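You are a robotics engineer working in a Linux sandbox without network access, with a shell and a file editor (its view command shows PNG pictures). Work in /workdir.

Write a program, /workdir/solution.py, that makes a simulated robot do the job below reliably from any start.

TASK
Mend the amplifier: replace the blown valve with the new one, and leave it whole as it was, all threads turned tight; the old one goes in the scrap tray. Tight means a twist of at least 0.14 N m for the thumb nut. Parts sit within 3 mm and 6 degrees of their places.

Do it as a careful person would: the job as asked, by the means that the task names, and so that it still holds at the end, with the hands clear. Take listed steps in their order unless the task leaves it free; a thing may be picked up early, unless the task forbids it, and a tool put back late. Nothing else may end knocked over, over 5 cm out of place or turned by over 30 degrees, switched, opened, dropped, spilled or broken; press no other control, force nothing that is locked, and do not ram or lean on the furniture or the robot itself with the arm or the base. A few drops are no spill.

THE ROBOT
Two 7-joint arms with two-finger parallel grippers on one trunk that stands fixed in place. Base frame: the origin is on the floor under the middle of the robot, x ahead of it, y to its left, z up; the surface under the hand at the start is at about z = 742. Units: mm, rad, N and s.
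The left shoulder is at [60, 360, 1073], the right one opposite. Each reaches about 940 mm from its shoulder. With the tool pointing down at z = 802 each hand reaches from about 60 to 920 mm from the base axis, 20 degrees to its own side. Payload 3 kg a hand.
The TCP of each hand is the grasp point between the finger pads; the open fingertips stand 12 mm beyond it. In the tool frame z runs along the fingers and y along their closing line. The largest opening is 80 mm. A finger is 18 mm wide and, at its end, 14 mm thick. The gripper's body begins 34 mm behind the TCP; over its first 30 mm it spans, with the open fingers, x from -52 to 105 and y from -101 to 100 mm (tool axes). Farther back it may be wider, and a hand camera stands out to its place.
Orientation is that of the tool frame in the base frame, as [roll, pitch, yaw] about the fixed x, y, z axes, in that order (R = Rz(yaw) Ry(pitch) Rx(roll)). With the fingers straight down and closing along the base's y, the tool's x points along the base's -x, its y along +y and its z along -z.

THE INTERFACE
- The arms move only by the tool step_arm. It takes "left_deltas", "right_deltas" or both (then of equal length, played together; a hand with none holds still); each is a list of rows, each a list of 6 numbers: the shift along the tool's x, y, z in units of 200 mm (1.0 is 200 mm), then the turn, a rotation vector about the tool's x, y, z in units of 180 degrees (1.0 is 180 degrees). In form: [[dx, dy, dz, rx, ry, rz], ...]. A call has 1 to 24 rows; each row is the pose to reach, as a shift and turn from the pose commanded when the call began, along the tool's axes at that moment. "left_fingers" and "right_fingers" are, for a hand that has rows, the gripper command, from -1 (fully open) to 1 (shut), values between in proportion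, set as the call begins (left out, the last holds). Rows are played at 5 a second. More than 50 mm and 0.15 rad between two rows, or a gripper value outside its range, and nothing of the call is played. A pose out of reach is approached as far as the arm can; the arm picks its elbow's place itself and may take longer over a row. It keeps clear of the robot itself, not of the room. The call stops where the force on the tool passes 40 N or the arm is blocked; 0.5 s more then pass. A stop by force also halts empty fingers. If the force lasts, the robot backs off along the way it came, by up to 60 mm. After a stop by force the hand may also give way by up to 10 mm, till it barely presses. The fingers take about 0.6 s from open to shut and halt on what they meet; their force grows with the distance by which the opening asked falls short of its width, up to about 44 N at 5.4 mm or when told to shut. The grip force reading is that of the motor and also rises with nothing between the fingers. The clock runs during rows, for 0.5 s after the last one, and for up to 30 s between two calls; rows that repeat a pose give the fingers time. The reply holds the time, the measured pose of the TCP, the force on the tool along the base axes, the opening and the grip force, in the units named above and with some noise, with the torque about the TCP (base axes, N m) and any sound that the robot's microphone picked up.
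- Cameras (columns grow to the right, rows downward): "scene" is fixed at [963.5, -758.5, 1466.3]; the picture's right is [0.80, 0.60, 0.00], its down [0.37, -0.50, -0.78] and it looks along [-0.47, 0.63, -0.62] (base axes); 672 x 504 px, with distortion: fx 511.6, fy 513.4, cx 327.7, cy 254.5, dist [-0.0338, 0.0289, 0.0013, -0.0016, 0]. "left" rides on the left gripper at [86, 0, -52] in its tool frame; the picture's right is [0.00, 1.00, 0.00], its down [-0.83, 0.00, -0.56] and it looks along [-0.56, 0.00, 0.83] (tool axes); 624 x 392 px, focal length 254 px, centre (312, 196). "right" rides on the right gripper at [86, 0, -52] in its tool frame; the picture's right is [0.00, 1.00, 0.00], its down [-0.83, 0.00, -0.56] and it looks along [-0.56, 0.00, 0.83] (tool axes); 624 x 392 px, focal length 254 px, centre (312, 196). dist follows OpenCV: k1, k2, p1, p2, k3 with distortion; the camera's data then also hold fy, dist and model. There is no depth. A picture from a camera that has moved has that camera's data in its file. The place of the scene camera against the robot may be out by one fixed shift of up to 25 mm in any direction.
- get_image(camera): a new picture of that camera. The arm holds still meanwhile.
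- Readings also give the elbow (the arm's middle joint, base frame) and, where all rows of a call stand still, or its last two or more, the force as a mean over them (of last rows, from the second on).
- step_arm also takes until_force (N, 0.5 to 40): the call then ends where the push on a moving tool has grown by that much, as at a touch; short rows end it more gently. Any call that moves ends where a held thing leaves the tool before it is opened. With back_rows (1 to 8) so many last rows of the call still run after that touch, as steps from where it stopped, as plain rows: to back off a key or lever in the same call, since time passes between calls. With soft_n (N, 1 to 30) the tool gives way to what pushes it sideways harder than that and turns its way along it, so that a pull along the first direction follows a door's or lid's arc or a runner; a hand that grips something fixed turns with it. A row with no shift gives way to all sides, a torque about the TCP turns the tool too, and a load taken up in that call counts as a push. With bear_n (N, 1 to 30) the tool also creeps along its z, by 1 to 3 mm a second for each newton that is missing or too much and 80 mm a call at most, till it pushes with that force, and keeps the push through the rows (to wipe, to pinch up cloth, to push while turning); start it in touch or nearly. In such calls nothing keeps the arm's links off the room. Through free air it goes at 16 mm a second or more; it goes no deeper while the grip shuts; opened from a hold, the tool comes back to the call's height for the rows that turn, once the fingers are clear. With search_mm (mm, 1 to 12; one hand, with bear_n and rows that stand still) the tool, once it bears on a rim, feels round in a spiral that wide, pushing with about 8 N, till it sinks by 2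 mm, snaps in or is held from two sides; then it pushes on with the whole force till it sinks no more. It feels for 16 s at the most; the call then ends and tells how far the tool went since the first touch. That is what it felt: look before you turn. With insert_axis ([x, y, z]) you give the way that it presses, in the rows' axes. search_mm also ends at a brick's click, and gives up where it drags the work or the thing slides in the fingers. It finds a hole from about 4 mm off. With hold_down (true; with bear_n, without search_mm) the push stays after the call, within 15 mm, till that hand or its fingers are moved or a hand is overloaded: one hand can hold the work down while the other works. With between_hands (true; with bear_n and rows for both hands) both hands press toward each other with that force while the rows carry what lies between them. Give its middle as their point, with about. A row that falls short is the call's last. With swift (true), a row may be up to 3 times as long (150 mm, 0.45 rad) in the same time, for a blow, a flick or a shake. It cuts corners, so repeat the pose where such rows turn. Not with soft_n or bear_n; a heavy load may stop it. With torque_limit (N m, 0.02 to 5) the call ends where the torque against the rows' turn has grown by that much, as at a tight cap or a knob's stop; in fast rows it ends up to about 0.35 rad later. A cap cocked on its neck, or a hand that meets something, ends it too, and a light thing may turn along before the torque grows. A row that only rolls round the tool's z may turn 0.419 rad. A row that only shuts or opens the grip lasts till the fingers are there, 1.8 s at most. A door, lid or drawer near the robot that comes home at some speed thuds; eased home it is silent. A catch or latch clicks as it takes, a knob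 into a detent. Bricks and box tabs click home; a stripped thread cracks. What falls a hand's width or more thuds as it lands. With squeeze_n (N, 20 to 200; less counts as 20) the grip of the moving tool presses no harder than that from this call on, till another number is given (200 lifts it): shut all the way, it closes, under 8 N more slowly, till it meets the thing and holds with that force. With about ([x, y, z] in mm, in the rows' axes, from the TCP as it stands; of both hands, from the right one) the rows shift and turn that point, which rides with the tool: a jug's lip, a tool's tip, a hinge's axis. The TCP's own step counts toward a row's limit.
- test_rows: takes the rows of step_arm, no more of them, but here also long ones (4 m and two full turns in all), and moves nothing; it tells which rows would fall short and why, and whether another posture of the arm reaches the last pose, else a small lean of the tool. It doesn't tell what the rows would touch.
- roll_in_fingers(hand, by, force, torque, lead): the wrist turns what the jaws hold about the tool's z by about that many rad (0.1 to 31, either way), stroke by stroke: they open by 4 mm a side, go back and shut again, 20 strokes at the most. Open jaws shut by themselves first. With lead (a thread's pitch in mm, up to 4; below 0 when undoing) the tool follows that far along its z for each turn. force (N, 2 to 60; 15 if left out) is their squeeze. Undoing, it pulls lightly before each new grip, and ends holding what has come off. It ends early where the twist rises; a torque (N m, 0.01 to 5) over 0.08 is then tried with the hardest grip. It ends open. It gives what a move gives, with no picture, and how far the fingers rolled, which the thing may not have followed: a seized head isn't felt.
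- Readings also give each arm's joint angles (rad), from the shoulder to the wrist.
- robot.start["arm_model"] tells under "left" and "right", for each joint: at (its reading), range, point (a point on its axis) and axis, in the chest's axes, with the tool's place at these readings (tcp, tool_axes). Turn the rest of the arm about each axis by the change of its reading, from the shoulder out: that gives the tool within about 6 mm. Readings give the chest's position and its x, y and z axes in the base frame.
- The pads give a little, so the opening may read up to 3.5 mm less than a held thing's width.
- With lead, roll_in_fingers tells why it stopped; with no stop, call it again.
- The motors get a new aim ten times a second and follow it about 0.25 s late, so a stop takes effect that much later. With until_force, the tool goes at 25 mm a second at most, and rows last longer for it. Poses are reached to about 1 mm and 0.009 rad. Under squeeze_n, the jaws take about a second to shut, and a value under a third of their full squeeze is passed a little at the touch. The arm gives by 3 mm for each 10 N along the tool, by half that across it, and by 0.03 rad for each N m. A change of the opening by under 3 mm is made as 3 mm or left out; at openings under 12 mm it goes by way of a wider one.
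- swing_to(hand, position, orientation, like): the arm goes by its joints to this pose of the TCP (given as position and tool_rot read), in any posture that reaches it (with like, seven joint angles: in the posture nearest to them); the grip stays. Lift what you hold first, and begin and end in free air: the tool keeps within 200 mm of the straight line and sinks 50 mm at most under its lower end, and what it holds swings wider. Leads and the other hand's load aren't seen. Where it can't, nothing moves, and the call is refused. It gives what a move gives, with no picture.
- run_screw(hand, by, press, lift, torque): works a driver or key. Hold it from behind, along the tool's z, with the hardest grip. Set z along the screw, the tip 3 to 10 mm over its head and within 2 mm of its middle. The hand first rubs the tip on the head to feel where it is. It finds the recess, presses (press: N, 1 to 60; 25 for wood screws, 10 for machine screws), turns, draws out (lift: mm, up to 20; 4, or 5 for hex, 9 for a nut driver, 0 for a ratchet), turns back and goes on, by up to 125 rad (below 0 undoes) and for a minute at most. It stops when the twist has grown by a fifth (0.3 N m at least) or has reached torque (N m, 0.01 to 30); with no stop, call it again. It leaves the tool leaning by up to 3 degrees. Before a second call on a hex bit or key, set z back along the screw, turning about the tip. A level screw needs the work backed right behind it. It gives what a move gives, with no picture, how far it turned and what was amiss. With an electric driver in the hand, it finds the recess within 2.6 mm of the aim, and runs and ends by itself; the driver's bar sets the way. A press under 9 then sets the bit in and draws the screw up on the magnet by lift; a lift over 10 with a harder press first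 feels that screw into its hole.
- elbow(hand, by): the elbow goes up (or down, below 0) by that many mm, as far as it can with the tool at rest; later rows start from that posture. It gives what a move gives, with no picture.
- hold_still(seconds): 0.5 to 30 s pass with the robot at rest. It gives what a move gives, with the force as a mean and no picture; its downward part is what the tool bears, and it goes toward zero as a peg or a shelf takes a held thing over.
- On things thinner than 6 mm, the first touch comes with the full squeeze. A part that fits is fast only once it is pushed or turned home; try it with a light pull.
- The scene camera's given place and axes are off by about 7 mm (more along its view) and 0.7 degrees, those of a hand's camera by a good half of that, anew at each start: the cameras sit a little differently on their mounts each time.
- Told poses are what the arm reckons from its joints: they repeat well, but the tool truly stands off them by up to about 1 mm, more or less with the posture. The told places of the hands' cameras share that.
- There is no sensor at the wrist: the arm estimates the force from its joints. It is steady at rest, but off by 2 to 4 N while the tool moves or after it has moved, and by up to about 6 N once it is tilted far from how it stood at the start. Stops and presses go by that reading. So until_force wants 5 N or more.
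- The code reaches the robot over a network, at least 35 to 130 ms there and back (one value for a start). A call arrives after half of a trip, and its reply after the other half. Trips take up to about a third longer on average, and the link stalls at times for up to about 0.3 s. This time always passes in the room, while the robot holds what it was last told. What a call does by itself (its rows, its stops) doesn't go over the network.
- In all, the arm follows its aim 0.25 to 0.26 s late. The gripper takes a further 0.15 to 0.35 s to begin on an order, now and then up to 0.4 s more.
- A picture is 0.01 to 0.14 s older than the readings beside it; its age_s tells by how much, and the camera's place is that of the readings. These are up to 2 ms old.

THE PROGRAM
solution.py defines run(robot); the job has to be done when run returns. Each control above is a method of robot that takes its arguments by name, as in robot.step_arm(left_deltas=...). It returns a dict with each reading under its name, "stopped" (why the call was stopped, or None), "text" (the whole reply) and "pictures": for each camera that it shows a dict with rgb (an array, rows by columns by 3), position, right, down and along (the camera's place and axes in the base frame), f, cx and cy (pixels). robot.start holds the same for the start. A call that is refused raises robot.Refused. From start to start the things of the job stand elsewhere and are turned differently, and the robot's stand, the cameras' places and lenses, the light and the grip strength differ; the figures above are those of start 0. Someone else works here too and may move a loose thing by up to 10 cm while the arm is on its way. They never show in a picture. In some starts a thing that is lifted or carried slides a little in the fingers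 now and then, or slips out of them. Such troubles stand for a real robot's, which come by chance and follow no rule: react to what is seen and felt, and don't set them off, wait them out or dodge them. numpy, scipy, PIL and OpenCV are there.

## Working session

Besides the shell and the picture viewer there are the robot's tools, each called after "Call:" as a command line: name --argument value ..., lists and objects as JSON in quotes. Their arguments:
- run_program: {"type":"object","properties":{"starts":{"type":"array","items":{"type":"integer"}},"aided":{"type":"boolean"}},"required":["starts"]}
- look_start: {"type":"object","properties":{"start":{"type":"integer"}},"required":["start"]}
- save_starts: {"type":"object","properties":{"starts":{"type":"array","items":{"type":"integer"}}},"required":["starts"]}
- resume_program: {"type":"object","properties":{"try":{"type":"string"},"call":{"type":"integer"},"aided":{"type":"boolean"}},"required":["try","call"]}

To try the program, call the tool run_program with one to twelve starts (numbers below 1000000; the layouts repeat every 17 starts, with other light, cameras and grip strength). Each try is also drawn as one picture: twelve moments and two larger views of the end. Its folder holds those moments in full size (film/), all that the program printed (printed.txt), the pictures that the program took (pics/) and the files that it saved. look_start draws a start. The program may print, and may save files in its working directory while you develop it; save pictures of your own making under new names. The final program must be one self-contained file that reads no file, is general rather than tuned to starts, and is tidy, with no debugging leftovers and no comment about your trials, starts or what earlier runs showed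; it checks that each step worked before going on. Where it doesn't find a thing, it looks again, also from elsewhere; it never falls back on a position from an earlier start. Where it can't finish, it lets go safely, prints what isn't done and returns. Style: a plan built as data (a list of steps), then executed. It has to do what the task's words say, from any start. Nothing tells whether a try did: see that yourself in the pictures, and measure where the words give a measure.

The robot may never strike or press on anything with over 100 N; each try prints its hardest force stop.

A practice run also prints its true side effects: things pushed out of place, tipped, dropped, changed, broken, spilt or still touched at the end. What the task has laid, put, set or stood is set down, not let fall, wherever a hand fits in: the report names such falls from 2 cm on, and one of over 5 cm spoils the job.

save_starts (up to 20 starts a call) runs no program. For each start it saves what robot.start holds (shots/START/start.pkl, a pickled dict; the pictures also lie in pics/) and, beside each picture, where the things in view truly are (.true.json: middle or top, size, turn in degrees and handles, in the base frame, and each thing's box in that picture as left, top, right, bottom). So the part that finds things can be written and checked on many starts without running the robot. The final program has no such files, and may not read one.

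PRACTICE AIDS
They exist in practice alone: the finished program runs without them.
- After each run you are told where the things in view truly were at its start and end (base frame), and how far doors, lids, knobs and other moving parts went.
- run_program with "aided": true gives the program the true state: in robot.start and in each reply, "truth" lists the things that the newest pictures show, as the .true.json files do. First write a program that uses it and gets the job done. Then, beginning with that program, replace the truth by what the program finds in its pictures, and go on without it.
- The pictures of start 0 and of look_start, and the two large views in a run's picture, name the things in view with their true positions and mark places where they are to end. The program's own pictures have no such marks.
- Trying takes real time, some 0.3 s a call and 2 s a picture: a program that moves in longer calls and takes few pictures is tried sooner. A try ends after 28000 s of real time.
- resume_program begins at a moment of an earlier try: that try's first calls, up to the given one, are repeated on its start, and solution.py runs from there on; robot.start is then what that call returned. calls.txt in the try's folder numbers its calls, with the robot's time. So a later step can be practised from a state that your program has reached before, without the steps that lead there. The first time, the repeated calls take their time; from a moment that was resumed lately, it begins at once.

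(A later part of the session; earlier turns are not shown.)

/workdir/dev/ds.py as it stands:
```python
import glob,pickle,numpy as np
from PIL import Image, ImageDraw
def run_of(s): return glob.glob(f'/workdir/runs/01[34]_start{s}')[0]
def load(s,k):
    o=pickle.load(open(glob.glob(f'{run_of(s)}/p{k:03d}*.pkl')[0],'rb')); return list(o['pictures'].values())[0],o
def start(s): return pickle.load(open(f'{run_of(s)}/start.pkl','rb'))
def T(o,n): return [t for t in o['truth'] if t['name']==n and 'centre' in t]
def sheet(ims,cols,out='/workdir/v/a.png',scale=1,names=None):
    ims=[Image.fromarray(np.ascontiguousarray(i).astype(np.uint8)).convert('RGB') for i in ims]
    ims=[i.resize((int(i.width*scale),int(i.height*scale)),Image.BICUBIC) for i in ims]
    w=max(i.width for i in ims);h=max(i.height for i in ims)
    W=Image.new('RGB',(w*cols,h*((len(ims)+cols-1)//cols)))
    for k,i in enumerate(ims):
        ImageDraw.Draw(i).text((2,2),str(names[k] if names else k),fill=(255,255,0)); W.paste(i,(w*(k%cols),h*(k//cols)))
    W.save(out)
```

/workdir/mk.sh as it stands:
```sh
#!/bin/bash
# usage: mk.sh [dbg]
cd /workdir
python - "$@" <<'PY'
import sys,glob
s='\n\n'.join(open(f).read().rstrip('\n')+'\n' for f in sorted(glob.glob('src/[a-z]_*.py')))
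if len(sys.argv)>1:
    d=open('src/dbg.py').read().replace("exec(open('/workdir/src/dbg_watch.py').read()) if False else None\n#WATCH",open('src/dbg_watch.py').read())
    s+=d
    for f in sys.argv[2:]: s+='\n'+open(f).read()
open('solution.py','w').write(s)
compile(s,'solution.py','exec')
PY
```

Call:
run_program --starts '[1032,1033,1034,1035,1036,2040,2044,2048,2052,2053,2055,2056]'

```text
start 1032: the program ran to its end; ended at 1245 s after 795 calls; force stops 0; side effects: none; picture: runs/035_start1032/film.png
truly, at the start (base frame, mm): valve amplifier middle [716.0, -3.0, 817.0], turned -87.0 degrees; valve cage middle [725.0, -55.0, 856.0], turned -87.0 degrees; new valve middle [362.0, -706.0, 765.0], turned -126.0 degrees; thumb nut middle [722.0, 7.0, 893.0], turned -87.0 degrees; thumb nut middle [729.0, -117.0, 893.0], turned -87.0 degrees; blown valve middle [725.0, -55.0, 842.0], turned -87.0 degrees; scrap tray top [572.0, -536.0, 753.0], turned 14.0 degrees; finger guard middle [566.0, 129.0, 755.0], turned -90.0 degrees; guard rest middle [567.0, 130.0, 747.0], turned -90.0 degrees; tailpiece middle [457.0, 55.0, 747.0], turned -90.0 degrees; pickup ring middle [447.0, 121.0, 744.0], turned -90.0 degrees; pickup ring middle [447.0, 197.0, 744.0], turned -90.0 degrees; plywood job board middle [451.0, -489.0, 754.0], turned -88.0 degrees; polish bottle middle [370.0, -180.0, 792.0], turned -90.0 degrees; orange duster middle [520.0, -118.0, 762.0], its own corners [[569.0, -86.0, 741.0], [595.0, -158.0, 743.0], [475.0, -88.0, 771.0], [455.0, -45.0, 741.0]], 20% lying open; covered pickup middle [335.0, 121.0, 753.0], turned -90.0 degrees
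truly, at the end (base frame, mm): valve amplifier middle [714.0, -4.0, 817.0], turned -88.0 degrees; valve cage middle [723.0, -55.0, 856.0], turned -87.0 degrees; new valve middle [723.0, -56.0, 842.0], turned -87.0 degrees; thumb nut middle [721.0, 6.0, 893.0], turned -78.0 degrees; thumb nut middle [726.0, -118.0, 893.0], turned -90.0 degrees; blown valve middle [591.0, -555.0, 766.0], turned 107.0 degrees; scrap tray top [572.0, -536.0, 753.0], turned 14.0 degrees; plywood job board middle [451.0, -489.0, 754.0], turned -88.0 degrees; scrap tray middle [572.0, -536.0, 761.0], turned 14.0 degrees; polish bottle middle [370.0, -180.0, 792.0], turned -90.0 degrees; fret oil bottle middle [301.0, -180.0, 783.0], turned -90.0 degrees
The amplifier is mended.

start 1033: the program ran to its end; ended at 1257 s after 813 calls; force stops 1, the hardest at 40 N; side effects: none; picture: runs/035_start1033/film.png
truly, at the start (base frame, mm): valve amplifier middle [770.0, -72.0, 817.0], turned -130.0 degrees; valve cage middle [742.0, -116.0, 856.0], turned -130.0 degrees; new valve middle [557.0, -620.0, 765.0], turned 179.0 degrees; thumb nut middle [782.0, -68.0, 893.0], turned -130.0 degrees; thumb nut middle [701.0, -163.0, 893.0], turned -130.0 degrees; blown valve middle [742.0, -116.0, 842.0], turned -130.0 degrees; scrap tray top [407.0, -638.0, 754.0], turned -33.0 degrees; covered pickup middle [335.0, 21.0, 753.0], turned -90.0 degrees; pickup ring middle [447.0, 97.0, 744.0], turned -90.0 degrees; pickup ring middle [447.0, 21.0, 744.0], turned -90.0 degrees; tailpiece middle [457.0, -45.0, 747.0], turned -90.0 degrees; bridge middle [335.0, -40.0, 746.0], turned -90.0 degrees; finger guard middle [566.0, 28.0, 755.0], turned -90.0 degrees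; guard rest middle [567.0, 30.0, 747.0], turned -90.0 degrees; plywood job board middle [497.0, -583.0, 754.0], turned -86.0 degrees; scrap tray middle [407.0, -638.0, 762.0], turned -33.0 degrees
truly, at the end (base frame, mm): valve amplifier middle [769.0, -72.0, 817.0], turned -131.0 degrees; valve cage middle [741.0, -116.0, 856.0], turned -131.0 degrees; new valve middle [741.0, -116.0, 842.0], turned -131.0 degrees; thumb nut middle [781.0, -69.0, 893.0], turned -43.0 degrees; thumb nut middle [700.0, -163.0, 893.0], turned -153.0 degrees; blown valve middle [411.0, -634.0, 769.0], turned -114.0 degrees; scrap tray top [407.0, -638.0, 754.0], turned -33.0 degrees; polish bottle middle [370.0, -280.0, 792.0], turned -90.0 degrees; fret oil bottle middle [301.0, -280.0, 783.0], turned -90.0 degrees; scrap tray middle [407.0, -638.0, 762.0], turned -33.0 degrees; plywood job board middle [497.0, -583.0, 754.0], turned -86.0 degrees; pick tin middle [378.0, -205.0, 770.0], turned -90.0 degrees; wax jar middle [301.0, -205.0, 765.0], turned -90.0 degrees; orange duster middle [520.0, -218.0, 762.0], its own corners [[569.0, -186.0, 741.0], [595.0, -258.0, 743.0], [475.0, -188.0, 771.0], [455.0, -145.0, 741.0]], 20% lying open
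The amplifier is mended.

start 1034: the program ran to its end; ended at 1453 s after 948 calls; force stops 0; side effects: none; picture: runs/035_start1034/film.png
truly, at the start (base frame, mm): valve amplifier middle [747.0, -21.0, 817.0], turned -94.0 degrees; valve cage middle [750.0, -73.0, 856.0], turned -94.0 degrees; new valve middle [371.0, -578.0, 765.0], turned -114.0 degrees; thumb nut middle [755.0, -11.0, 893.0], turned -94.0 degrees; thumb nut middle [746.0, -135.0, 893.0], turned -94.0 degrees; blown valve middle [750.0, -73.0, 842.0], turned -94.0 degrees; scrap tray top [542.0, -398.0, 754.0], turned 39.0 degrees; finger guard middle [616.0, 78.0, 755.0], turned -90.0 degrees; guard rest middle [617.0, 80.0, 747.0], turned -90.0 degrees; pickup ring middle [497.0, 147.0, 744.0], turned -90.0 degrees; pickup ring middle [497.0, 71.0, 744.0], turned -90.0 degrees; tailpiece middle [507.0, 5.0, 747.0], turned -90.0 degrees; polish bottle middle [420.0, -230.0, 792.0], turned -90.0 degrees; covered pickup middle [385.0, 71.0, 753.0], turned -90.0 degrees; fret oil bottle middle [351.0, -230.0, 783.0], turned -90.0 degrees; bridge middle [385.0, 10.0, 746.0], turned -90.0 degrees
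truly, at the end (base frame, mm): valve amplifier middle [747.0, -21.0, 817.0], turned -95.0 degrees; valve cage middle [751.0, -74.0, 856.0], turned -95.0 degrees; new valve middle [750.0, -73.0, 842.0], turned -95.0 degrees; thumb nut middle [755.0, -11.0, 893.0], turned -78.0 degrees; thumb nut middle [745.0, -135.0, 893.0], turned -19.0 degrees; blown valve middle [542.0, -397.0, 770.0], turned -46.0 degrees; scrap tray top [542.0, -398.0, 754.0], turned 39.0 degrees; plywood job board middle [451.0, -526.0, 754.0], turned -90.0 degrees; scrap tray middle [542.0, -398.0, 762.0], turned 39.0 degrees; polish bottle middle [420.0, -230.0, 792.0], turned -90.0 degrees; fret oil bottle middle [351.0, -230.0, 783.0], turned -90.0 degrees
Trouble while I tried to put the far thumb nut aside: the thumb nut slipped out of the right hand.
Trouble while I tried to put the near thumb nut aside: the thumb nut slipped out of the right hand.
Trouble while I tried to fit the new valve: the left hand missed the new valve.
The amplifier is mended.

start 1035: the program ran to its end; ended at 1225 s after 745 calls; force stops 0; side effects: none; picture: runs/035_start1035/film.png
truly, at the start (base frame, mm): valve amplifier middle [722.0, 250.0, 817.0], turned -87.0 degrees; valve cage middle [732.0, 199.0, 856.0], turned -87.0 degrees; new valve middle [457.0, -120.0, 765.0], turned -53.0 degrees; thumb nut middle [728.0, 260.0, 893.0], turned -87.0 degrees; thumb nut middle [736.0, 137.0, 893.0], turned -87.0 degrees; blown valve middle [732.0, 199.0, 842.0], turned -87.0 degrees; scrap tray top [513.0, -221.0, 754.0], turned -175.0 degrees; leaflet middle [799.0, -180.0, 873.0], turned -90.0 degrees; orange duster middle [520.0, 182.0, 762.0], its own corners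 [[569.0, 214.0, 741.0], [595.0, 142.0, 743.0], [475.0, 212.0, 771.0], [455.0, 255.0, 741.0]], 20% lying open; pick tin middle [378.0, 195.0, 770.0], turned -90.0 degrees; scrap tray middle [513.0, -221.0, 762.0], turned -175.0 degrees; tailpiece middle [457.0, 355.0, 747.0], turned -90.0 degrees; plywood job board middle [488.0, -182.0, 754.0], turned -86.0 degrees; finger guard middle [566.0, 428.0, 755.0], turned -90.0 degrees; pickup ring middle [447.0, 421.0, 744.0], turned -90.0 degrees; guard rest middle [567.0, 430.0, 747.0], turned -90.0 degrees
truly, at the end (base frame, mm): valve amplifier middle [721.0, 250.0, 817.0], turned -87.0 degrees; valve cage middle [731.0, 198.0, 856.0], turned -87.0 degrees; new valve middle [730.0, 198.0, 842.0], turned -86.0 degrees; thumb nut middle [728.0, 260.0, 893.0], turned 173.0 degrees; thumb nut middle [735.0, 137.0, 893.0], turned -51.0 degrees; blown valve middle [514.0, -217.0, 769.0], turned 85.0 degrees; scrap tray top [513.0, -221.0, 754.0], turned -175.0 degrees; covered pickup middle [335.0, 421.0, 753.0], turned -90.0 degrees; pickup ring middle [447.0, 497.0, 744.0], turned -90.0 degrees; pickup ring middle [447.0, 421.0, 744.0], turned -90.0 degrees; maple caddy middle [435.0, -558.0, 753.0], turned -90.0 degrees; bridge middle [335.0, 360.0, 746.0], turned -90.0 degrees; tailpiece middle [457.0, 355.0, 747.0], turned -90.0 degrees; finger guard middle [566.0, 428.0, 755.0], turned -90.0 degrees; guard rest middle [567.0, 430.0, 747.0], turned -90.0 degrees; pick tin middle [378.0, 195.0, 770.0], turned -90.0 degrees
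The amplifier is mended.

start 1036: the program ran to its end; ended at 1715 s after 1007 calls; force stops 0; side effects: none; picture: runs/035_start1036/film.png
truly, at the start (base frame, mm): valve amplifier middle [815.0, 308.0, 817.0], turned -44.0 degrees; valve cage middle [858.0, 277.0, 856.0], turned -44.0 degrees; new valve middle [438.0, -83.0, 765.0], turned -119.0 degrees; thumb nut middle [813.0, 320.0, 893.0], turned -44.0 degrees; thumb nut middle [902.0, 234.0, 893.0], turned -44.0 degrees; blown valve middle [858.0, 277.0, 842.0], turned -44.0 degrees; scrap tray top [412.0, -253.0, 754.0], turned 82.0 degrees; leaflet middle [849.0, -230.0, 873.0], turned -90.0 degrees; plywood job board middle [486.0, -235.0, 754.0], turned -84.0 degrees; scrap tray middle [412.0, -253.0, 762.0], turned 82.0 degrees; polish bottle middle [420.0, 70.0, 792.0], turned -90.0 degrees; pickup ring middle [497.0, 371.0, 744.0], turned -90.0 degrees; orange duster middle [570.0, 132.0, 762.0], its own corners [[619.0, 164.0, 741.0], [645.0, 92.0, 743.0], [525.0, 162.0, 771.0], [505.0, 205.0, 741.0]], 20% lying open; tailpiece middle [507.0, 305.0, 747.0], turned -90.0 degrees; covered pickup middle [385.0, 371.0, 753.0], turned -90.0 degrees; pickup ring middle [497.0, 447.0, 744.0], turned -90.0 degrees
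truly, at the end (base frame, mm): valve amplifier middle [814.0, 308.0, 817.0], turned -44.0 degrees; valve cage middle [857.0, 276.0, 856.0], turned -44.0 degrees; new valve middle [857.0, 276.0, 842.0], turned -41.0 degrees; thumb nut middle [812.0, 320.0, 893.0], turned -70.0 degrees; thumb nut middle [901.0, 233.0, 893.0], turned -39.0 degrees; blown valve middle [417.0, -251.0, 769.0], turned -2.0 degrees; scrap tray top [412.0, -253.0, 754.0], turned 82.0 degrees; covered pickup middle [385.0, 371.0, 753.0], turned -90.0 degrees; pickup ring middle [497.0, 447.0, 744.0], turned -90.0 degrees; pickup ring middle [497.0, 371.0, 744.0], turned -90.0 degrees; bridge middle [385.0, 310.0, 746.0], turned -90.0 degrees; maple caddy middle [485.0, -608.0, 753.0], turned -90.0 degrees; scrap tray middle [412.0, -253.0, 762.0], turned 82.0 degrees; tailpiece middle [507.0, 305.0, 747.0], turned -90.0 degrees; finger guard middle [616.0, 378.0, 755.0], turned -90.0 degrees; plywood job board middle [486.0, -235.0, 754.0], turned -84.0 degrees
Trouble while I tried to start the near thumb nut: the thumb nut slipped out of the left hand.
Trouble while I tried to start the near thumb nut: the thumb nut slipped out of the left hand.
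The amplifier is mended.

start 2040: the program ran to its end; ended at 1437 s after 856 calls; force stops 0; side effects: none; picture: runs/035_start2040/film.png
truly, at the start (base frame, mm): valve amplifier middle [765.0, 165.0, 817.0], turned -59.0 degrees; valve cage middle [798.0, 124.0, 856.0], turned -59.0 degrees; new valve middle [465.0, -335.0, 765.0], turned -154.0 degrees; thumb nut middle [766.0, 177.0, 893.0], turned -59.0 degrees; thumb nut middle [830.0, 71.0, 893.0], turned -59.0 degrees; blown valve middle [798.0, 124.0, 842.0], turned -59.0 degrees; scrap tray top [523.0, -465.0, 754.0], turned 107.0 degrees; finger guard middle [566.0, 229.0, 755.0], turned -90.0 degrees; guard rest middle [567.0, 230.0, 747.0], turned -90.0 degrees; tailpiece middle [457.0, 155.0, 747.0], turned -90.0 degrees; pickup ring middle [447.0, 221.0, 744.0], turned -90.0 degrees; pickup ring middle [447.0, 297.0, 744.0], turned -90.0 degrees; orange duster middle [520.0, -18.0, 762.0], its own corners [[569.0, 14.0, 741.0], [595.0, -58.0, 743.0], [475.0, 12.0, 771.0], [455.0, 55.0, 741.0]], 20% lying open; covered pickup middle [335.0, 221.0, 753.0], turned -90.0 degrees; bridge middle [335.0, 160.0, 746.0], turned -90.0 degrees; pick tin middle [378.0, -5.0, 770.0], turned -90.0 degrees
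truly, at the end (base frame, mm): valve amplifier middle [764.0, 164.0, 817.0], turned -59.0 degrees; valve cage middle [796.0, 123.0, 856.0], turned -59.0 degrees; new valve middle [796.0, 123.0, 842.0], turned -59.0 degrees; thumb nut middle [765.0, 177.0, 893.0], turned 61.0 degrees; thumb nut middle [829.0, 70.0, 893.0], turned 41.0 degrees; blown valve middle [528.0, -463.0, 769.0], turned 24.0 degrees; scrap tray top [523.0, -465.0, 754.0], turned 107.0 degrees; scrap tray middle [523.0, -465.0, 762.0], turned 107.0 degrees; plywood job board middle [469.0, -378.0, 754.0], turned -94.0 degrees; pickup ring middle [447.0, 297.0, 744.0], turned -90.0 degrees; covered pickup middle [335.0, 221.0, 753.0], turned -90.0 degrees; pickup ring middle [447.0, 221.0, 744.0], turned -90.0 degrees
Trouble while I tried to start the near thumb nut: the left hand missed the thumb nut.
The amplifier is mended.

start 2044: the program ran to its end; ended at 1344 s after 798 calls; force stops 0; side effects: none; picture: runs/035_start2044/film.png
truly, at the start (base frame, mm): valve amplifier middle [785.0, 163.0, 817.0], turned -80.0 degrees; valve cage middle [801.0, 113.0, 856.0], turned -80.0 degrees; new valve middle [432.0, -194.0, 765.0], turned 53.0 degrees; thumb nut middle [790.0, 175.0, 893.0], turned -80.0 degrees; thumb nut middle [812.0, 52.0, 893.0], turned -80.0 degrees; blown valve middle [801.0, 113.0, 842.0], turned -80.0 degrees; scrap tray top [498.0, -317.0, 754.0], turned -147.0 degrees; scrap tray middle [498.0, -317.0, 762.0], turned -147.0 degrees; tailpiece middle [457.0, 255.0, 747.0], turned -90.0 degrees; pickup ring middle [447.0, 321.0, 744.0], turned -90.0 degrees; plywood job board middle [405.0, -289.0, 754.0], turned -86.0 degrees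; covered pickup middle [335.0, 321.0, 753.0], turned -90.0 degrees; leaflet middle [799.0, -280.0, 873.0], turned -90.0 degrees; finger guard middle [566.0, 328.0, 755.0], turned -90.0 degrees; bridge middle [335.0, 260.0, 746.0], turned -90.0 degrees; pick tin middle [378.0, 95.0, 770.0], turned -90.0 degrees
truly, at the end (base frame, mm): valve amplifier middle [782.0, 163.0, 817.0], turned -81.0 degrees; valve cage middle [798.0, 112.0, 856.0], turned -81.0 degrees; new valve middle [797.0, 112.0, 842.0], turned -81.0 degrees; thumb nut middle [788.0, 174.0, 893.0], turned 7.0 degrees; thumb nut middle [807.0, 51.0, 893.0], turned -66.0 degrees; blown valve middle [497.0, -312.0, 769.0], turned 118.0 degrees; scrap tray top [498.0, -317.0, 754.0], turned -147.0 degrees; pickup ring middle [447.0, 397.0, 744.0], turned -90.0 degrees; covered pickup middle [335.0, 321.0, 753.0], turned -90.0 degrees; pickup ring middle [447.0, 321.0, 744.0], turned -90.0 degrees; scrap tray middle [498.0, -317.0, 762.0], turned -147.0 degrees; plywood job board middle [405.0, -289.0, 754.0], turned -86.0 degrees; maple caddy middle [435.0, -658.0, 753.0], turned -90.0 degrees; bridge middle [335.0, 260.0, 746.0], turned -90.0 degrees; finger guard middle [566.0, 328.0, 755.0], turned -90.0 degrees; tailpiece middle [457.0, 255.0, 747.0], turned -90.0 degrees
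Trouble while I tried to start the far thumb nut: the left hand missed the thumb nut.
The amplifier is mended.

start 2048: the program ran to its end; ended at 1418 s after 798 calls; force stops 0; side effects: none; picture: runs/035_start2048/film.png
truly, at the start (base frame, mm): valve amplifier middle [779.0, 173.0, 817.0], turned -63.0 degrees; valve cage middle [809.0, 130.0, 856.0], turned -63.0 degrees; new valve middle [489.0, -305.0, 765.0], turned -145.0 degrees; thumb nut middle [781.0, 185.0, 893.0], turned -63.0 degrees; thumb nut middle [838.0, 75.0, 893.0], turned -63.0 degrees; blown valve middle [809.0, 130.0, 842.0], turned -63.0 degrees; scrap tray top [574.0, -144.0, 751.0], turned -95.0 degrees; leaflet middle [799.0, -280.0, 873.0], turned -90.0 degrees; scrap tray middle [575.0, -144.0, 759.0], turned -95.0 degrees; finger guard middle [566.0, 328.0, 755.0], turned -90.0 degrees; guard rest middle [567.0, 330.0, 747.0], turned -90.0 degrees; pickup ring middle [447.0, 321.0, 744.0], turned -90.0 degrees; tailpiece middle [457.0, 255.0, 747.0], turned -90.0 degrees; pickup ring middle [447.0, 397.0, 744.0], turned -90.0 degrees; plywood job board middle [433.0, -284.0, 754.0], turned -93.0 degrees
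truly, at the end (base frame, mm): valve amplifier middle [779.0, 172.0, 817.0], turned -63.0 degrees; valve cage middle [810.0, 129.0, 856.0], turned -63.0 degrees; new valve middle [809.0, 129.0, 842.0], turned -65.0 degrees; thumb nut middle [781.0, 184.0, 893.0], turned -34.0 degrees; thumb nut middle [837.0, 74.0, 893.0], turned 30.0 degrees; blown valve middle [600.0, -146.0, 764.0], turned -6.0 degrees; scrap tray top [574.0, -144.0, 751.0], turned -95.0 degrees; pickup ring middle [447.0, 397.0, 744.0], turned -90.0 degrees; covered pickup middle [335.0, 321.0, 753.0], turned -90.0 degrees; pickup ring middle [447.0, 321.0, 744.0], turned -90.0 degrees; plywood job board middle [433.0, -284.0, 754.0], turned -93.0 degrees; maple caddy middle [435.0, -658.0, 753.0], turned -90.0 degrees; bridge middle [335.0, 260.0, 746.0], turned -90.0 degrees; finger guard middle [566.0, 328.0, 755.0], turned -90.0 degrees; tailpiece middle [457.0, 255.0, 747.0], turned -90.0 degrees; guard rest middle [567.0, 330.0, 747.0], turned -90.0 degrees
The amplifier is mended.

start 2052: the program ran to its end; ended at 1253 s after 804 calls; force stops 0; side effects: none; picture: runs/035_start2052/film.png
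truly, at the start (base frame, mm): valve amplifier middle [716.0, -4.0, 817.0], turned -87.0 degrees; valve cage middle [725.0, -55.0, 856.0], turned -87.0 degrees; new valve middle [362.0, -706.0, 765.0], turned -126.0 degrees; thumb nut middle [722.0, 7.0, 893.0], turned -87.0 degrees; thumb nut middle [728.0, -117.0, 893.0], turned -87.0 degrees; blown valve middle [725.0, -55.0, 842.0], turned -87.0 degrees; scrap tray top [571.0, -536.0, 753.0], turned 14.0 degrees; plywood job board middle [451.0, -489.0, 754.0], turned -88.0 degrees; scrap tray middle [572.0, -536.0, 761.0], turned 14.0 degrees
truly, at the end (base frame, mm): valve amplifier middle [717.0, -4.0, 817.0], turned -87.0 degrees; valve cage middle [727.0, -55.0, 856.0], turned -87.0 degrees; new valve middle [727.0, -56.0, 842.0], turned -86.0 degrees; thumb nut middle [723.0, 6.0, 893.0], turned 95.0 degrees; thumb nut middle [730.0, -117.0, 893.0], turned -85.0 degrees; blown valve middle [582.0, -556.0, 767.0], turned 101.0 degrees; scrap tray top [571.0, -536.0, 753.0], turned 14.0 degrees; plywood job board middle [451.0, -489.0, 754.0], turned -88.0 degrees; scrap tray middle [572.0, -536.0, 761.0], turned 14.0 degrees; polish bottle middle [370.0, -180.0, 792.0], turned -90.0 degrees; fret oil bottle middle [301.0, -180.0, 783.0], turned -90.0 degrees
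The amplifier is mended.

start 2053: the program ran to its end; ended at 1329 s after 852 calls; force stops 0; side effects: none; picture: runs/035_start2053/film.png
truly, at the start (base frame, mm): valve amplifier middle [770.0, -71.0, 817.0], turned -130.0 degrees; valve cage middle [742.0, -115.0, 856.0], turned -130.0 degrees; new valve middle [558.0, -619.0, 765.0], turned 179.0 degrees; thumb nut middle [782.0, -68.0, 893.0], turned -130.0 degrees; thumb nut middle [702.0, -163.0, 893.0], turned -130.0 degrees; blown valve middle [742.0, -115.0, 842.0], turned -130.0 degrees; scrap tray top [407.0, -638.0, 754.0], turned -33.0 degrees; polish bottle middle [370.0, -280.0, 792.0], turned -90.0 degrees; plywood job board middle [497.0, -583.0, 754.0], turned -86.0 degrees; finger guard middle [566.0, 29.0, 755.0], turned -90.0 degrees; guard rest middle [567.0, 30.0, 747.0], turned -90.0 degrees; scrap tray middle [407.0, -638.0, 762.0], turned -33.0 degrees; orange duster middle [520.0, -218.0, 762.0], its own corners [[569.0, -186.0, 741.0], [595.0, -258.0, 743.0], [475.0, -188.0, 771.0], [455.0, -145.0, 741.0]], 20% lying open; fret oil bottle middle [301.0, -280.0, 783.0], turned -90.0 degrees; pick tin middle [378.0, -205.0, 770.0], turned -90.0 degrees; leaflet middle [799.0, -580.0, 873.0], turned -90.0 degrees
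truly, at the end (base frame, mm): valve amplifier middle [769.0, -72.0, 817.0], turned -130.0 degrees; valve cage middle [741.0, -117.0, 856.0], turned -130.0 degrees; new valve middle [741.0, -116.0, 842.0], turned -131.0 degrees; thumb nut middle [781.0, -69.0, 893.0], turned -87.0 degrees; thumb nut middle [700.0, -163.0, 893.0], turned -122.0 degrees; blown valve middle [410.0, -634.0, 769.0], turned -114.0 degrees; scrap tray top [407.0, -638.0, 754.0], turned -33.0 degrees; polish bottle middle [370.0, -280.0, 792.0], turned -90.0 degrees; scrap tray middle [407.0, -638.0, 762.0], turned -33.0 degrees; fret oil bottle middle [301.0, -280.0, 783.0], turned -90.0 degrees; plywood job board middle [497.0, -583.0, 754.0], turned -86.0 degrees; pick tin middle [378.0, -205.0, 770.0], turned -90.0 degrees; wax jar middle [301.0, -205.0, 765.0], turned -90.0 degrees; orange duster middle [520.0, -218.0, 762.0], its own corners [[569.0, -186.0, 741.0], [595.0, -258.0, 743.0], [475.0, -188.0, 771.0], [455.0, -145.0, 741.0]], 20% lying open
Trouble while I tried to start the far thumb nut: the right hand missed the thumb nut.
The amplifier is mended.

start 2055: the program ran to its end; ended at 1570 s after 990 calls; force stops 0; side effects: none; picture: runs/035_start2055/film.png
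truly, at the start (base frame, mm): valve amplifier middle [722.0, 250.0, 817.0], turned -87.0 degrees; valve cage middle [732.0, 199.0, 856.0], turned -87.0 degrees; new valve middle [457.0, -120.0, 765.0], turned -53.0 degrees; thumb nut middle [728.0, 261.0, 893.0], turned -87.0 degrees; thumb nut middle [736.0, 137.0, 893.0], turned -87.0 degrees; blown valve middle [732.0, 199.0, 842.0], turned -87.0 degrees; scrap tray top [513.0, -221.0, 754.0], turned -175.0 degrees; leaflet middle [799.0, -180.0, 873.0], turned -90.0 degrees; scrap tray middle [513.0, -221.0, 762.0], turned -175.0 degrees; plywood job board middle [489.0, -181.0, 754.0], turned -86.0 degrees; tailpiece middle [457.0, 355.0, 747.0], turned -90.0 degrees; pick tin middle [378.0, 195.0, 770.0], turned -90.0 degrees; finger guard middle [566.0, 429.0, 755.0], turned -90.0 degrees; orange duster middle [520.0, 182.0, 762.0], its own corners [[569.0, 214.0, 741.0], [595.0, 142.0, 743.0], [475.0, 212.0, 771.0], [455.0, 255.0, 741.0]], 20% lying open; pickup ring middle [447.0, 421.0, 744.0], turned -90.0 degrees; guard rest middle [567.0, 430.0, 747.0], turned -90.0 degrees
truly, at the end (base frame, mm): valve amplifier middle [721.0, 250.0, 817.0], turned -87.0 degrees; valve cage middle [731.0, 199.0, 856.0], turned -87.0 degrees; new valve middle [731.0, 198.0, 842.0], turned -88.0 degrees; thumb nut middle [728.0, 260.0, 893.0], turned -74.0 degrees; thumb nut middle [734.0, 137.0, 893.0], turned 164.0 degrees; blown valve middle [514.0, -216.0, 769.0], turned 88.0 degrees; scrap tray top [513.0, -221.0, 754.0], turned -175.0 degrees; covered pickup middle [335.0, 421.0, 753.0], turned -90.0 degrees; pickup ring middle [447.0, 497.0, 744.0], turned -90.0 degrees; pickup ring middle [447.0, 421.0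, 744.0], turned -90.0 degrees; maple caddy middle [435.0, -558.0, 753.0], turned -90.0 degrees; bridge middle [335.0, 360.0, 746.0], turned -90.0 degrees; tailpiece middle [457.0, 355.0, 747.0], turned -90.0 degrees; finger guard middle [566.0, 429.0, 755.0], turned -90.0 degrees; guard rest middle [567.0, 430.0, 747.0], turned -90.0 degrees; pick tin middle [378.0, 195.0, 770.0], turned -90.0 degrees
Trouble while I tried to start the far thumb nut: the thumb nut slipped out of the left hand.
Trouble while I tried to start the far thumb nut: the thumb nut slipped out of the left hand.
The amplifier is mended.

start 2056: the program ran to its end; ended at 1443 s after 872 calls; force stops 0; side effects: none; picture: runs/035_start2056/film.png
truly, at the start (base frame, mm): valve amplifier middle [815.0, 308.0, 817.0], turned -44.0 degrees; valve cage middle [858.0, 277.0, 856.0], turned -44.0 degrees; new valve middle [438.0, -82.0, 765.0], turned -119.0 degrees; thumb nut middle [813.0, 320.0, 893.0], turned -44.0 degrees; thumb nut middle [902.0, 235.0, 893.0], turned -44.0 degrees; blown valve middle [858.0, 277.0, 842.0], turned -44.0 degrees; scrap tray top [412.0, -253.0, 754.0], turned 83.0 degrees; leaflet middle [849.0, -230.0, 873.0], turned -90.0 degrees; covered pickup middle [385.0, 371.0, 753.0], turned -90.0 degrees; tailpiece middle [507.0, 305.0, 747.0], turned -90.0 degrees; pickup ring middle [497.0, 371.0, 744.0], turned -90.0 degrees
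truly, at the end (base frame, mm): valve amplifier middle [814.0, 307.0, 817.0], turned -45.0 degrees; valve cage middle [856.0, 276.0, 856.0], turned -45.0 degrees; new valve middle [856.0, 275.0, 842.0], turned -44.0 degrees; thumb nut middle [812.0, 319.0, 893.0], turned 33.0 degrees; thumb nut middle [900.0, 232.0, 893.0], turned 1.0 degrees; blown valve middle [407.0, -250.0, 769.0], turned 166.0 degrees; scrap tray top [412.0, -253.0, 754.0], turned 83.0 degrees; covered pickup middle [385.0, 371.0, 753.0], turned -90.0 degrees; pickup ring middle [497.0, 447.0, 744.0], turned -90.0 degrees; pickup ring middle [497.0, 371.0, 744.0], turned -90.0 degrees; bridge middle [385.0, 310.0, 746.0], turned -90.0 degrees; maple caddy middle [485.0, -608.0, 753.0], turned -90.0 degrees; scrap tray middle [412.0, -253.0, 762.0], turned 83.0 degrees; tailpiece middle [507.0, 305.0, 747.0], turned -90.0 degrees; finger guard middle [616.0, 379.0, 755.0], turned -90.0 degrees; plywood job board middle [486.0, -235.0, 754.0], turned -84.0 degrees
The amplifier is mended.
```

```bash
cd /workdir; head -5 runs/035_start1033/calls.txt | cut -c1-250; grep -n -iE "40|force" runs/035_start1033/calls.txt | grep -viE "as much as" | grep -i stop | head; grep -c . runs/035_start1033/calls.txt; cat runs/035_start1033/printed.txt; ls runs/035_start1034/pics | wc -l
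```

```text
1 1.5 s step_arm
2 2.6 s hold_still
3 2.7 s get_image
4 4.3 s step_arm
5 5.5 s hold_still
813
The amplifier is mended.
126
```

```bash
cd /workdir; ./mk.sh dbg; grep -c "as much as was asked" solution.py
```

```text
1
```

Call:
run_program --starts '[1033,1034,1036,1024]' --aided true

```text
start 1033: the program ran to its end; ended at 1223 s after 790 calls; force stops 0; side effects: none; picture: runs/036_start1033/film.png
truly, at the start (base frame, mm): valve amplifier middle [770.0, -72.0, 817.0], turned -130.0 degrees; valve cage middle [742.0, -116.0, 856.0], turned -130.0 degrees; new valve middle [557.0, -620.0, 765.0], turned 179.0 degrees; thumb nut middle [782.0, -68.0, 893.0], turned -130.0 degrees; thumb nut middle [701.0, -163.0, 893.0], turned -130.0 degrees; blown valve middle [742.0, -116.0, 842.0], turned -130.0 degrees; scrap tray top [407.0, -638.0, 754.0], turned -33.0 degrees; covered pickup middle [335.0, 21.0, 753.0], turned -90.0 degrees; pickup ring middle [447.0, 97.0, 744.0], turned -90.0 degrees; pickup ring middle [447.0, 21.0, 744.0], turned -90.0 degrees; tailpiece middle [457.0, -45.0, 747.0], turned -90.0 degrees; bridge middle [335.0, -40.0, 746.0], turned -90.0 degrees; finger guard middle [566.0, 28.0, 755.0], turned -90.0 degrees; guard rest middle [567.0, 30.0, 747.0], turned -90.0 degrees; plywood job board middle [497.0, -583.0, 754.0], turned -86.0 degrees; scrap tray middle [407.0, -638.0, 762.0], turned -33.0 degrees
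truly, at the end (base frame, mm): valve amplifier middle [769.0, -72.0, 817.0], turned -131.0 degrees; valve cage middle [741.0, -116.0, 856.0], turned -131.0 degrees; new valve middle [740.0, -116.0, 842.0], turned -131.0 degrees; thumb nut middle [781.0, -69.0, 893.0], turned -50.0 degrees; thumb nut middle [699.0, -163.0, 893.0], turned -178.0 degrees; blown valve middle [410.0, -633.0, 769.0], turned -114.0 degrees; scrap tray top [407.0, -638.0, 754.0], turned -33.0 degrees; polish bottle middle [370.0, -280.0, 792.0], turned -90.0 degrees; scrap tray middle [407.0, -638.0, 762.0], turned -33.0 degrees; fret oil bottle middle [301.0, -280.0, 783.0], turned -90.0 degrees; plywood job board middle [497.0, -583.0, 754.0], turned -86.0 degrees; pick tin middle [378.0, -205.0, 770.0], turned -90.0 degrees; wax jar middle [301.0, -205.0, 765.0], turned -90.0 degrees; orange duster middle [520.0, -218.0, 762.0], its own corners [[569.0, -186.0, 741.0], [595.0, -258.0, 743.0], [475.0, -188.0, 771.0], [455.0, -145.0, 741.0]], 20% lying open
The amplifier is mended.

start 1034: the program ran to its end; ended at 1247 s after 808 calls; force stops 0; side effects: none; picture: runs/036_start1034/film.png
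truly, at the start (base frame, mm): valve amplifier middle [747.0, -21.0, 817.0], turned -94.0 degrees; valve cage middle [750.0, -73.0, 856.0], turned -94.0 degrees; new valve middle [371.0, -578.0, 765.0], turned -114.0 degrees; thumb nut middle [755.0, -11.0, 893.0], turned -94.0 degrees; thumb nut middle [746.0, -135.0, 893.0], turned -94.0 degrees; blown valve middle [750.0, -73.0, 842.0], turned -94.0 degrees; scrap tray top [542.0, -398.0, 754.0], turned 39.0 degrees; finger guard middle [616.0, 78.0, 755.0], turned -90.0 degrees; guard rest middle [617.0, 80.0, 747.0], turned -90.0 degrees; pickup ring middle [497.0, 147.0, 744.0], turned -90.0 degrees; pickup ring middle [497.0, 71.0, 744.0], turned -90.0 degrees; tailpiece middle [507.0, 5.0, 747.0], turned -90.0 degrees; polish bottle middle [420.0, -230.0, 792.0], turned -90.0 degrees; covered pickup middle [385.0, 71.0, 753.0], turned -90.0 degrees; fret oil bottle middle [351.0, -230.0, 783.0], turned -90.0 degrees; bridge middle [385.0, 10.0, 746.0], turned -90.0 degrees
truly, at the end (base frame, mm): valve amplifier middle [747.0, -21.0, 817.0], turned -95.0 degrees; valve cage middle [750.0, -74.0, 856.0], turned -95.0 degrees; new valve middle [750.0, -73.0, 843.0], turned -97.0 degrees; thumb nut middle [755.0, -11.0, 893.0], turned -13.0 degrees; thumb nut middle [744.0, -135.0, 893.0], turned -10.0 degrees; blown valve middle [545.0, -402.0, 769.0], turned 120.0 degrees; scrap tray top [542.0, -398.0, 754.0], turned 39.0 degrees; plywood job board middle [451.0, -526.0, 754.0], turned -90.0 degrees; scrap tray middle [542.0, -398.0, 762.0], turned 39.0 degrees; polish bottle middle [420.0, -230.0, 792.0], turned -90.0 degrees; fret oil bottle middle [351.0, -230.0, 783.0], turned -90.0 degrees
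The amplifier is mended.

start 1036: the program ran to its end; ended at 1548 s after 924 calls; force stops 0; side effects: none; picture: runs/036_start1036/film.png
truly, at the start (base frame, mm): valve amplifier middle [815.0, 308.0, 817.0], turned -44.0 degrees; valve cage middle [858.0, 277.0, 856.0], turned -44.0 degrees; new valve middle [438.0, -83.0, 765.0], turned -119.0 degrees; thumb nut middle [813.0, 320.0, 893.0], turned -44.0 degrees; thumb nut middle [902.0, 234.0, 893.0], turned -44.0 degrees; blown valve middle [858.0, 277.0, 842.0], turned -44.0 degrees; scrap tray top [412.0, -253.0, 754.0], turned 82.0 degrees; leaflet middle [849.0, -230.0, 873.0], turned -90.0 degrees; plywood job board middle [486.0, -235.0, 754.0], turned -84.0 degrees; scrap tray middle [412.0, -253.0, 762.0], turned 82.0 degrees; polish bottle middle [420.0, 70.0, 792.0], turned -90.0 degrees; pickup ring middle [497.0, 371.0, 744.0], turned -90.0 degrees; orange duster middle [570.0, 132.0, 762.0], its own corners [[619.0, 164.0, 741.0], [645.0, 92.0, 743.0], [525.0, 162.0, 771.0], [505.0, 205.0, 741.0]], 20% lying open; tailpiece middle [507.0, 305.0, 747.0], turned -90.0 degrees; covered pickup middle [385.0, 371.0, 753.0], turned -90.0 degrees; pickup ring middle [497.0, 447.0, 744.0], turned -90.0 degrees
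truly, at the end (base frame, mm): valve amplifier middle [815.0, 307.0, 817.0], turned -44.0 degrees; valve cage middle [856.0, 275.0, 856.0], turned -44.0 degrees; new valve middle [856.0, 275.0, 842.0], turned -43.0 degrees; thumb nut middle [812.0, 319.0, 893.0], turned -108.0 degrees; thumb nut middle [901.0, 232.0, 893.0], turned -20.0 degrees; blown valve middle [407.0, -252.0, 769.0], turned 165.0 degrees; scrap tray top [412.0, -253.0, 754.0], turned 82.0 degrees; covered pickup middle [385.0, 371.0, 753.0], turned -90.0 degrees; pickup ring middle [497.0, 447.0, 744.0], turned -90.0 degrees; pickup ring middle [497.0, 371.0, 744.0], turned -90.0 degrees; bridge middle [385.0, 310.0, 746.0], turned -90.0 degrees; maple caddy middle [485.0, -608.0, 753.0], turned -90.0 degrees; scrap tray middle [412.0, -253.0, 762.0], turned 82.0 degrees; tailpiece middle [507.0, 305.0, 747.0], turned -90.0 degrees; finger guard middle [616.0, 378.0, 755.0], turned -90.0 degrees; plywood job board middle [486.0, -235.0, 754.0], turned -84.0 degrees
Trouble while I tried to start the near thumb nut: the thumb nut slipped out of the left hand.
The amplifier is mended.

start 1024: the program ran to its end; ended at 1961 s after 1248 calls; force stops 0; side effects: none; picture: runs/036_start1024/film.png
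truly, at the start (base frame, mm): valve amplifier middle [785.0, 164.0, 817.0], turned -80.0 degrees; valve cage middle [801.0, 114.0, 856.0], turned -80.0 degrees; new valve middle [432.0, -194.0, 765.0], turned 53.0 degrees; thumb nut middle [790.0, 175.0, 893.0], turned -80.0 degrees; thumb nut middle [812.0, 53.0, 893.0], turned -80.0 degrees; blown valve middle [801.0, 114.0, 842.0], turned -80.0 degrees; scrap tray top [498.0, -317.0, 754.0], turned -147.0 degrees; leaflet middle [799.0, -280.0, 873.0], turned -90.0 degrees; finger guard middle [566.0, 329.0, 755.0], turned -90.0 degrees; scrap tray middle [498.0, -317.0, 762.0], turned -147.0 degrees; guard rest middle [567.0, 330.0, 747.0], turned -90.0 degrees; tailpiece middle [457.0, 255.0, 747.0], turned -90.0 degrees; orange duster middle [520.0, 82.0, 762.0], its own corners [[569.0, 114.0, 741.0], [595.0, 42.0, 743.0], [475.0, 112.0, 771.0], [455.0, 155.0, 741.0]], 20% lying open; pickup ring middle [447.0, 321.0, 744.0], turned -90.0 degrees; pickup ring middle [447.0, 397.0, 744.0], turned -90.0 degrees
truly, at the end (base frame, mm): valve amplifier middle [784.0, 164.0, 817.0], turned -80.0 degrees; valve cage middle [801.0, 113.0, 856.0], turned -80.0 degrees; new valve middle [800.0, 113.0, 842.0], turned -77.0 degrees; thumb nut middle [790.0, 175.0, 893.0], turned -49.0 degrees; thumb nut middle [529.0, 37.0, 750.0], turned 178.0 degrees; blown valve middle [496.0, -311.0, 769.0], turned 118.0 degrees; scrap tray top [498.0, -317.0, 754.0], turned -147.0 degrees; pickup ring middle [447.0, 397.0, 744.0], turned -90.0 degrees; covered pickup middle [335.0, 321.0, 753.0], turned -90.0 degrees; pickup ring middle [447.0, 321.0, 744.0], turned -90.0 degrees; scrap tray middle [498.0, -317.0, 762.0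], turned -147.0 degrees; plywood job board middle [406.0, -289.0, 754.0], turned -86.0 degrees; maple caddy middle [435.0, -658.0, 753.0], turned -90.0 degrees; bridge middle [335.0, 260.0, 746.0], turned -90.0 degrees; finger guard middle [566.0, 329.0, 755.0], turned -90.0 degrees; tailpiece middle [457.0, 255.0, 747.0], turned -90.0 degrees
Trouble while I tried to start the near thumb nut: the thumb nut slipped out of the left hand.
Trouble while I tried to start the far thumb nut: the thumb nut slipped out of the left hand.
Trouble while I tried to start the far thumb nut: I cannot find the thumb nut.
Trouble while I tried to start the far thumb nut: I cannot find the thumb nut.
Trouble while I tried to start the far thumb nut: I cannot find the thumb nut.
Trouble while I tried to start the far thumb nut: I cannot find the thumb nut.
Trouble while I tried to start the far thumb nut: I cannot find the thumb nut.
Stopped. Not done: start the far thumb nut; screw the far thumb nut tight; take the hands clear.
```

```bash
cd /workdir; awk '/^14 start the far/{n++} n>=1 && n<=2' runs/036_start1024/log.txt | cut -c1-230 | sed -e 's/ cage \[.*//' | head -60
```

```text
14 start the far thumb nut (call 660, pic 54, t 1126.9) q2 -0.096 -0.37
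    [664 p55] follow: <[800.  113.3   0. ] -80.2>
    [678 p58] fit_nut: (<[664.7  16.4 753. ] 0.0>, 0.98)
    [678 p58] fit_nut: (<[665.   16.7 753. ] 0.0>, 0.99)
    [678 p58] fit_nut: (<[664.9  16.7 753. ] 0.0>, 0.99)
    [678 p58] fit_loose: thumb nut (<[664.7  16.7 746.5] 0.0>, 0.99) floor 740.0 truth [([665.0, 17.0, 746.0], -118.0, 0)]
    [678 p58] examine: thumb nut guess <[666.2  17.2 746.2] 90.4> -> <[664.7  16.7 746.5] 0.0>
    [679] grasp left thumb nut at [663.8  16.7 755.4] yaw 0 z-axis [ 14.   0. -99.] middle [0.3 0.  9. ] lean 8 w 22.0 cost (2.06)
    [688 p58] take: l [663.5  16.9 755.2] d[-0.3  0.4 -0. ] F[-0.1, -0.7, -0.4] w21.1/21.5
      [690] heard: thud
      [690] STOP stopped in row 6 (left hand): the held thing left the tool; the commanded pose is now the measured one
   !! Trouble the thumb nut slipped out of the left hand | check_hold:787 < play:777 < rise:828 < travel:847 < start_nut:1551 < wrapped:1969
      l [663.5  16.7 925.2] d[0. 0. 0.] F[0.2, 0.1, -1.1] w2.9/0.1 [0.431, 0.545, 0.11, 1.719, -0.183, 0.766, 0.646]
      r [ 378.3 -469.  1099.5] d[-1.7  1.  -0.5] F[-0.1, -1.2, 0.5] w64.2/0.2 [0.099, -0.75, -0.37, 2.63, -0.26, 1.236, -0.089]
      truth {'thumb nut': [([790.0, 175.0, 893.0], -49.0, 0), ([529.0, 37.0, 750.0], 178.0, 90)], 'valve cage': [([801.0, 113.0, 856.0], -80.0, 0)], 'new valve': [([800.0, 113.0, 842.0], -77.0, 0)], 'blown valve': [([496.0, -311.0
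Trouble while I tried to start the far thumb nut: the thumb nut slipped out of the left hand.
14 start the far thumb nut (call 696, pic 61, t 1183.0) q2 0.124 -0.367
    [699 p62] follow: <[800.  113.3   0. ] -80.2>
    [702 p63] follow: <[800.  113.3   0. ] -80.2>
    [711 p66] sightings: thumb nut ((<[310.6  26.7 751. ] 204.0 t90>, 0.79), (<[306.9  25.  751. ] 24.0 t90>, 0.79), (<[530.  33. 751.] 324.0 t90>, 0.77))
    [711 p66] sightings: thumb nut ((<[531.   37.3 751. ] 152.0 t90>, 0.76))
    [725 p69] fit_loose: thumb nut (<[299.8   9.6 773. ] 0.0 t90>, 0.65) floor 740.0 truth [([529.0, 37.0, 750.0], 178.0, 90)]
    [725 p69] examine: thumb nut guess <[310.6  26.7 751. ] 204.0 t90> -> None
    [740 p72] fit_loose: thumb nut (<[530.6  30.  751. ] 122.0 t90>, 0.53) floor 740.0 truth [([529.0, 37.0, 750.0], 178.0, 90)]
    [740 p72] examine: thumb nut guess <[530.  33. 751.] 324.0 t90> -> None
    [747 p74] sightings: thumb nut ((<[301.6   6.1 751. ] 300.0 t90>, 0.70), (<[299.7   5.  751. ] 318.0 t90>, 0.68), (<[304.2   3.2 746.5] 0.0>, 0.61))
    [750 p75] sightings: thumb nut ((<[519.2 108.6 751. ] 222.0 t90>, 0.63), (<[487.   92.9 751. ] 192.0 t90>, 0.51))
    [754 p76] sightings: thumb nut ((<[531.7  34.8 751. ] 146.0 t90>, 0.89), (<[531.7  34.9 751. ] 146.0 t90>, 0.89))
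    [758 p77] sightings: thumb nut ((<[308.6 -18.1 753. ] 298.0 t90>, 0.77), (<[309.1 -20.  751. ] 298.0 t90>, 0.77), (<[310.2 -21.6 753. ] 114.0 t90>, 0.76))
    [772 p80] fit_loose: thumb nut (<[282.7 -37.3 753. ] 122.0 t90>, 0.00) floor 742.0 truth [([529.0, 37.0, 750.0], 178.0, 90)]
    [772 p80] examine: thumb nut guess <[310.8 -21.4 753. ] 102.0 t90> -> None
      [775] SWING left [-0.169, -0.696, -0.141, 2.63, -0.096, 1.204, -0.241] [380.3, 470.0, 1099.9]
    [778 p81] sightings: thumb nut ((<[531.3  33.8 751. ] 134.0 t90>, 0.91), (<[313.1  66.4 751. ] 64.0 t90>, 0.78), (<[313.1  66.4 751. ] 64.0 t90>, 0.78))
   !! OutOfReach I cannot find the thumb nut | find:1207 < take_nut:1519 < <lambda>:1546 < fetch:1262 < start_nut:1546 < wrapped:1969
      l [ 380.1  469.7 1099.8] d[ 0.1 -0.3 -0.2] F[-0.1, 0.3, -2.1] w40.1/0.0 [-0.164, -0.693, -0.145, 2.627, -0.096, 1.21, -0.246]
      r [ 303.2 -517.6 1079.1] d[-1.6  1.2 -0.9] F[1.3, 0.5, 0.9] w78.3/0.0 [-0.173, -0.92, -0.353, 2.777, -0.29, 1.264, 0.272]
      truth {'thumb nut': [([790.0, 175.0, 893.0], -49.0, 0), ([529.0, 37.0, 750.0], 178.0, 90)], 'valve cage': [([801.0, 113.0, 856.0], -80.0, 0)], 'new valve': [([800.0, 113.0, 842.0], -77.0, 0)], 'blown valve': [([496.0, -311.0
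Trouble while I tried to start the far thumb nut: I cannot find the thumb nut.
```

```bash
cd /workdir/dev; python L.py 2 1.0 36:1024:70 36:1024:71 36:1024:72 36:1024:76
```

```text
(no output)
```

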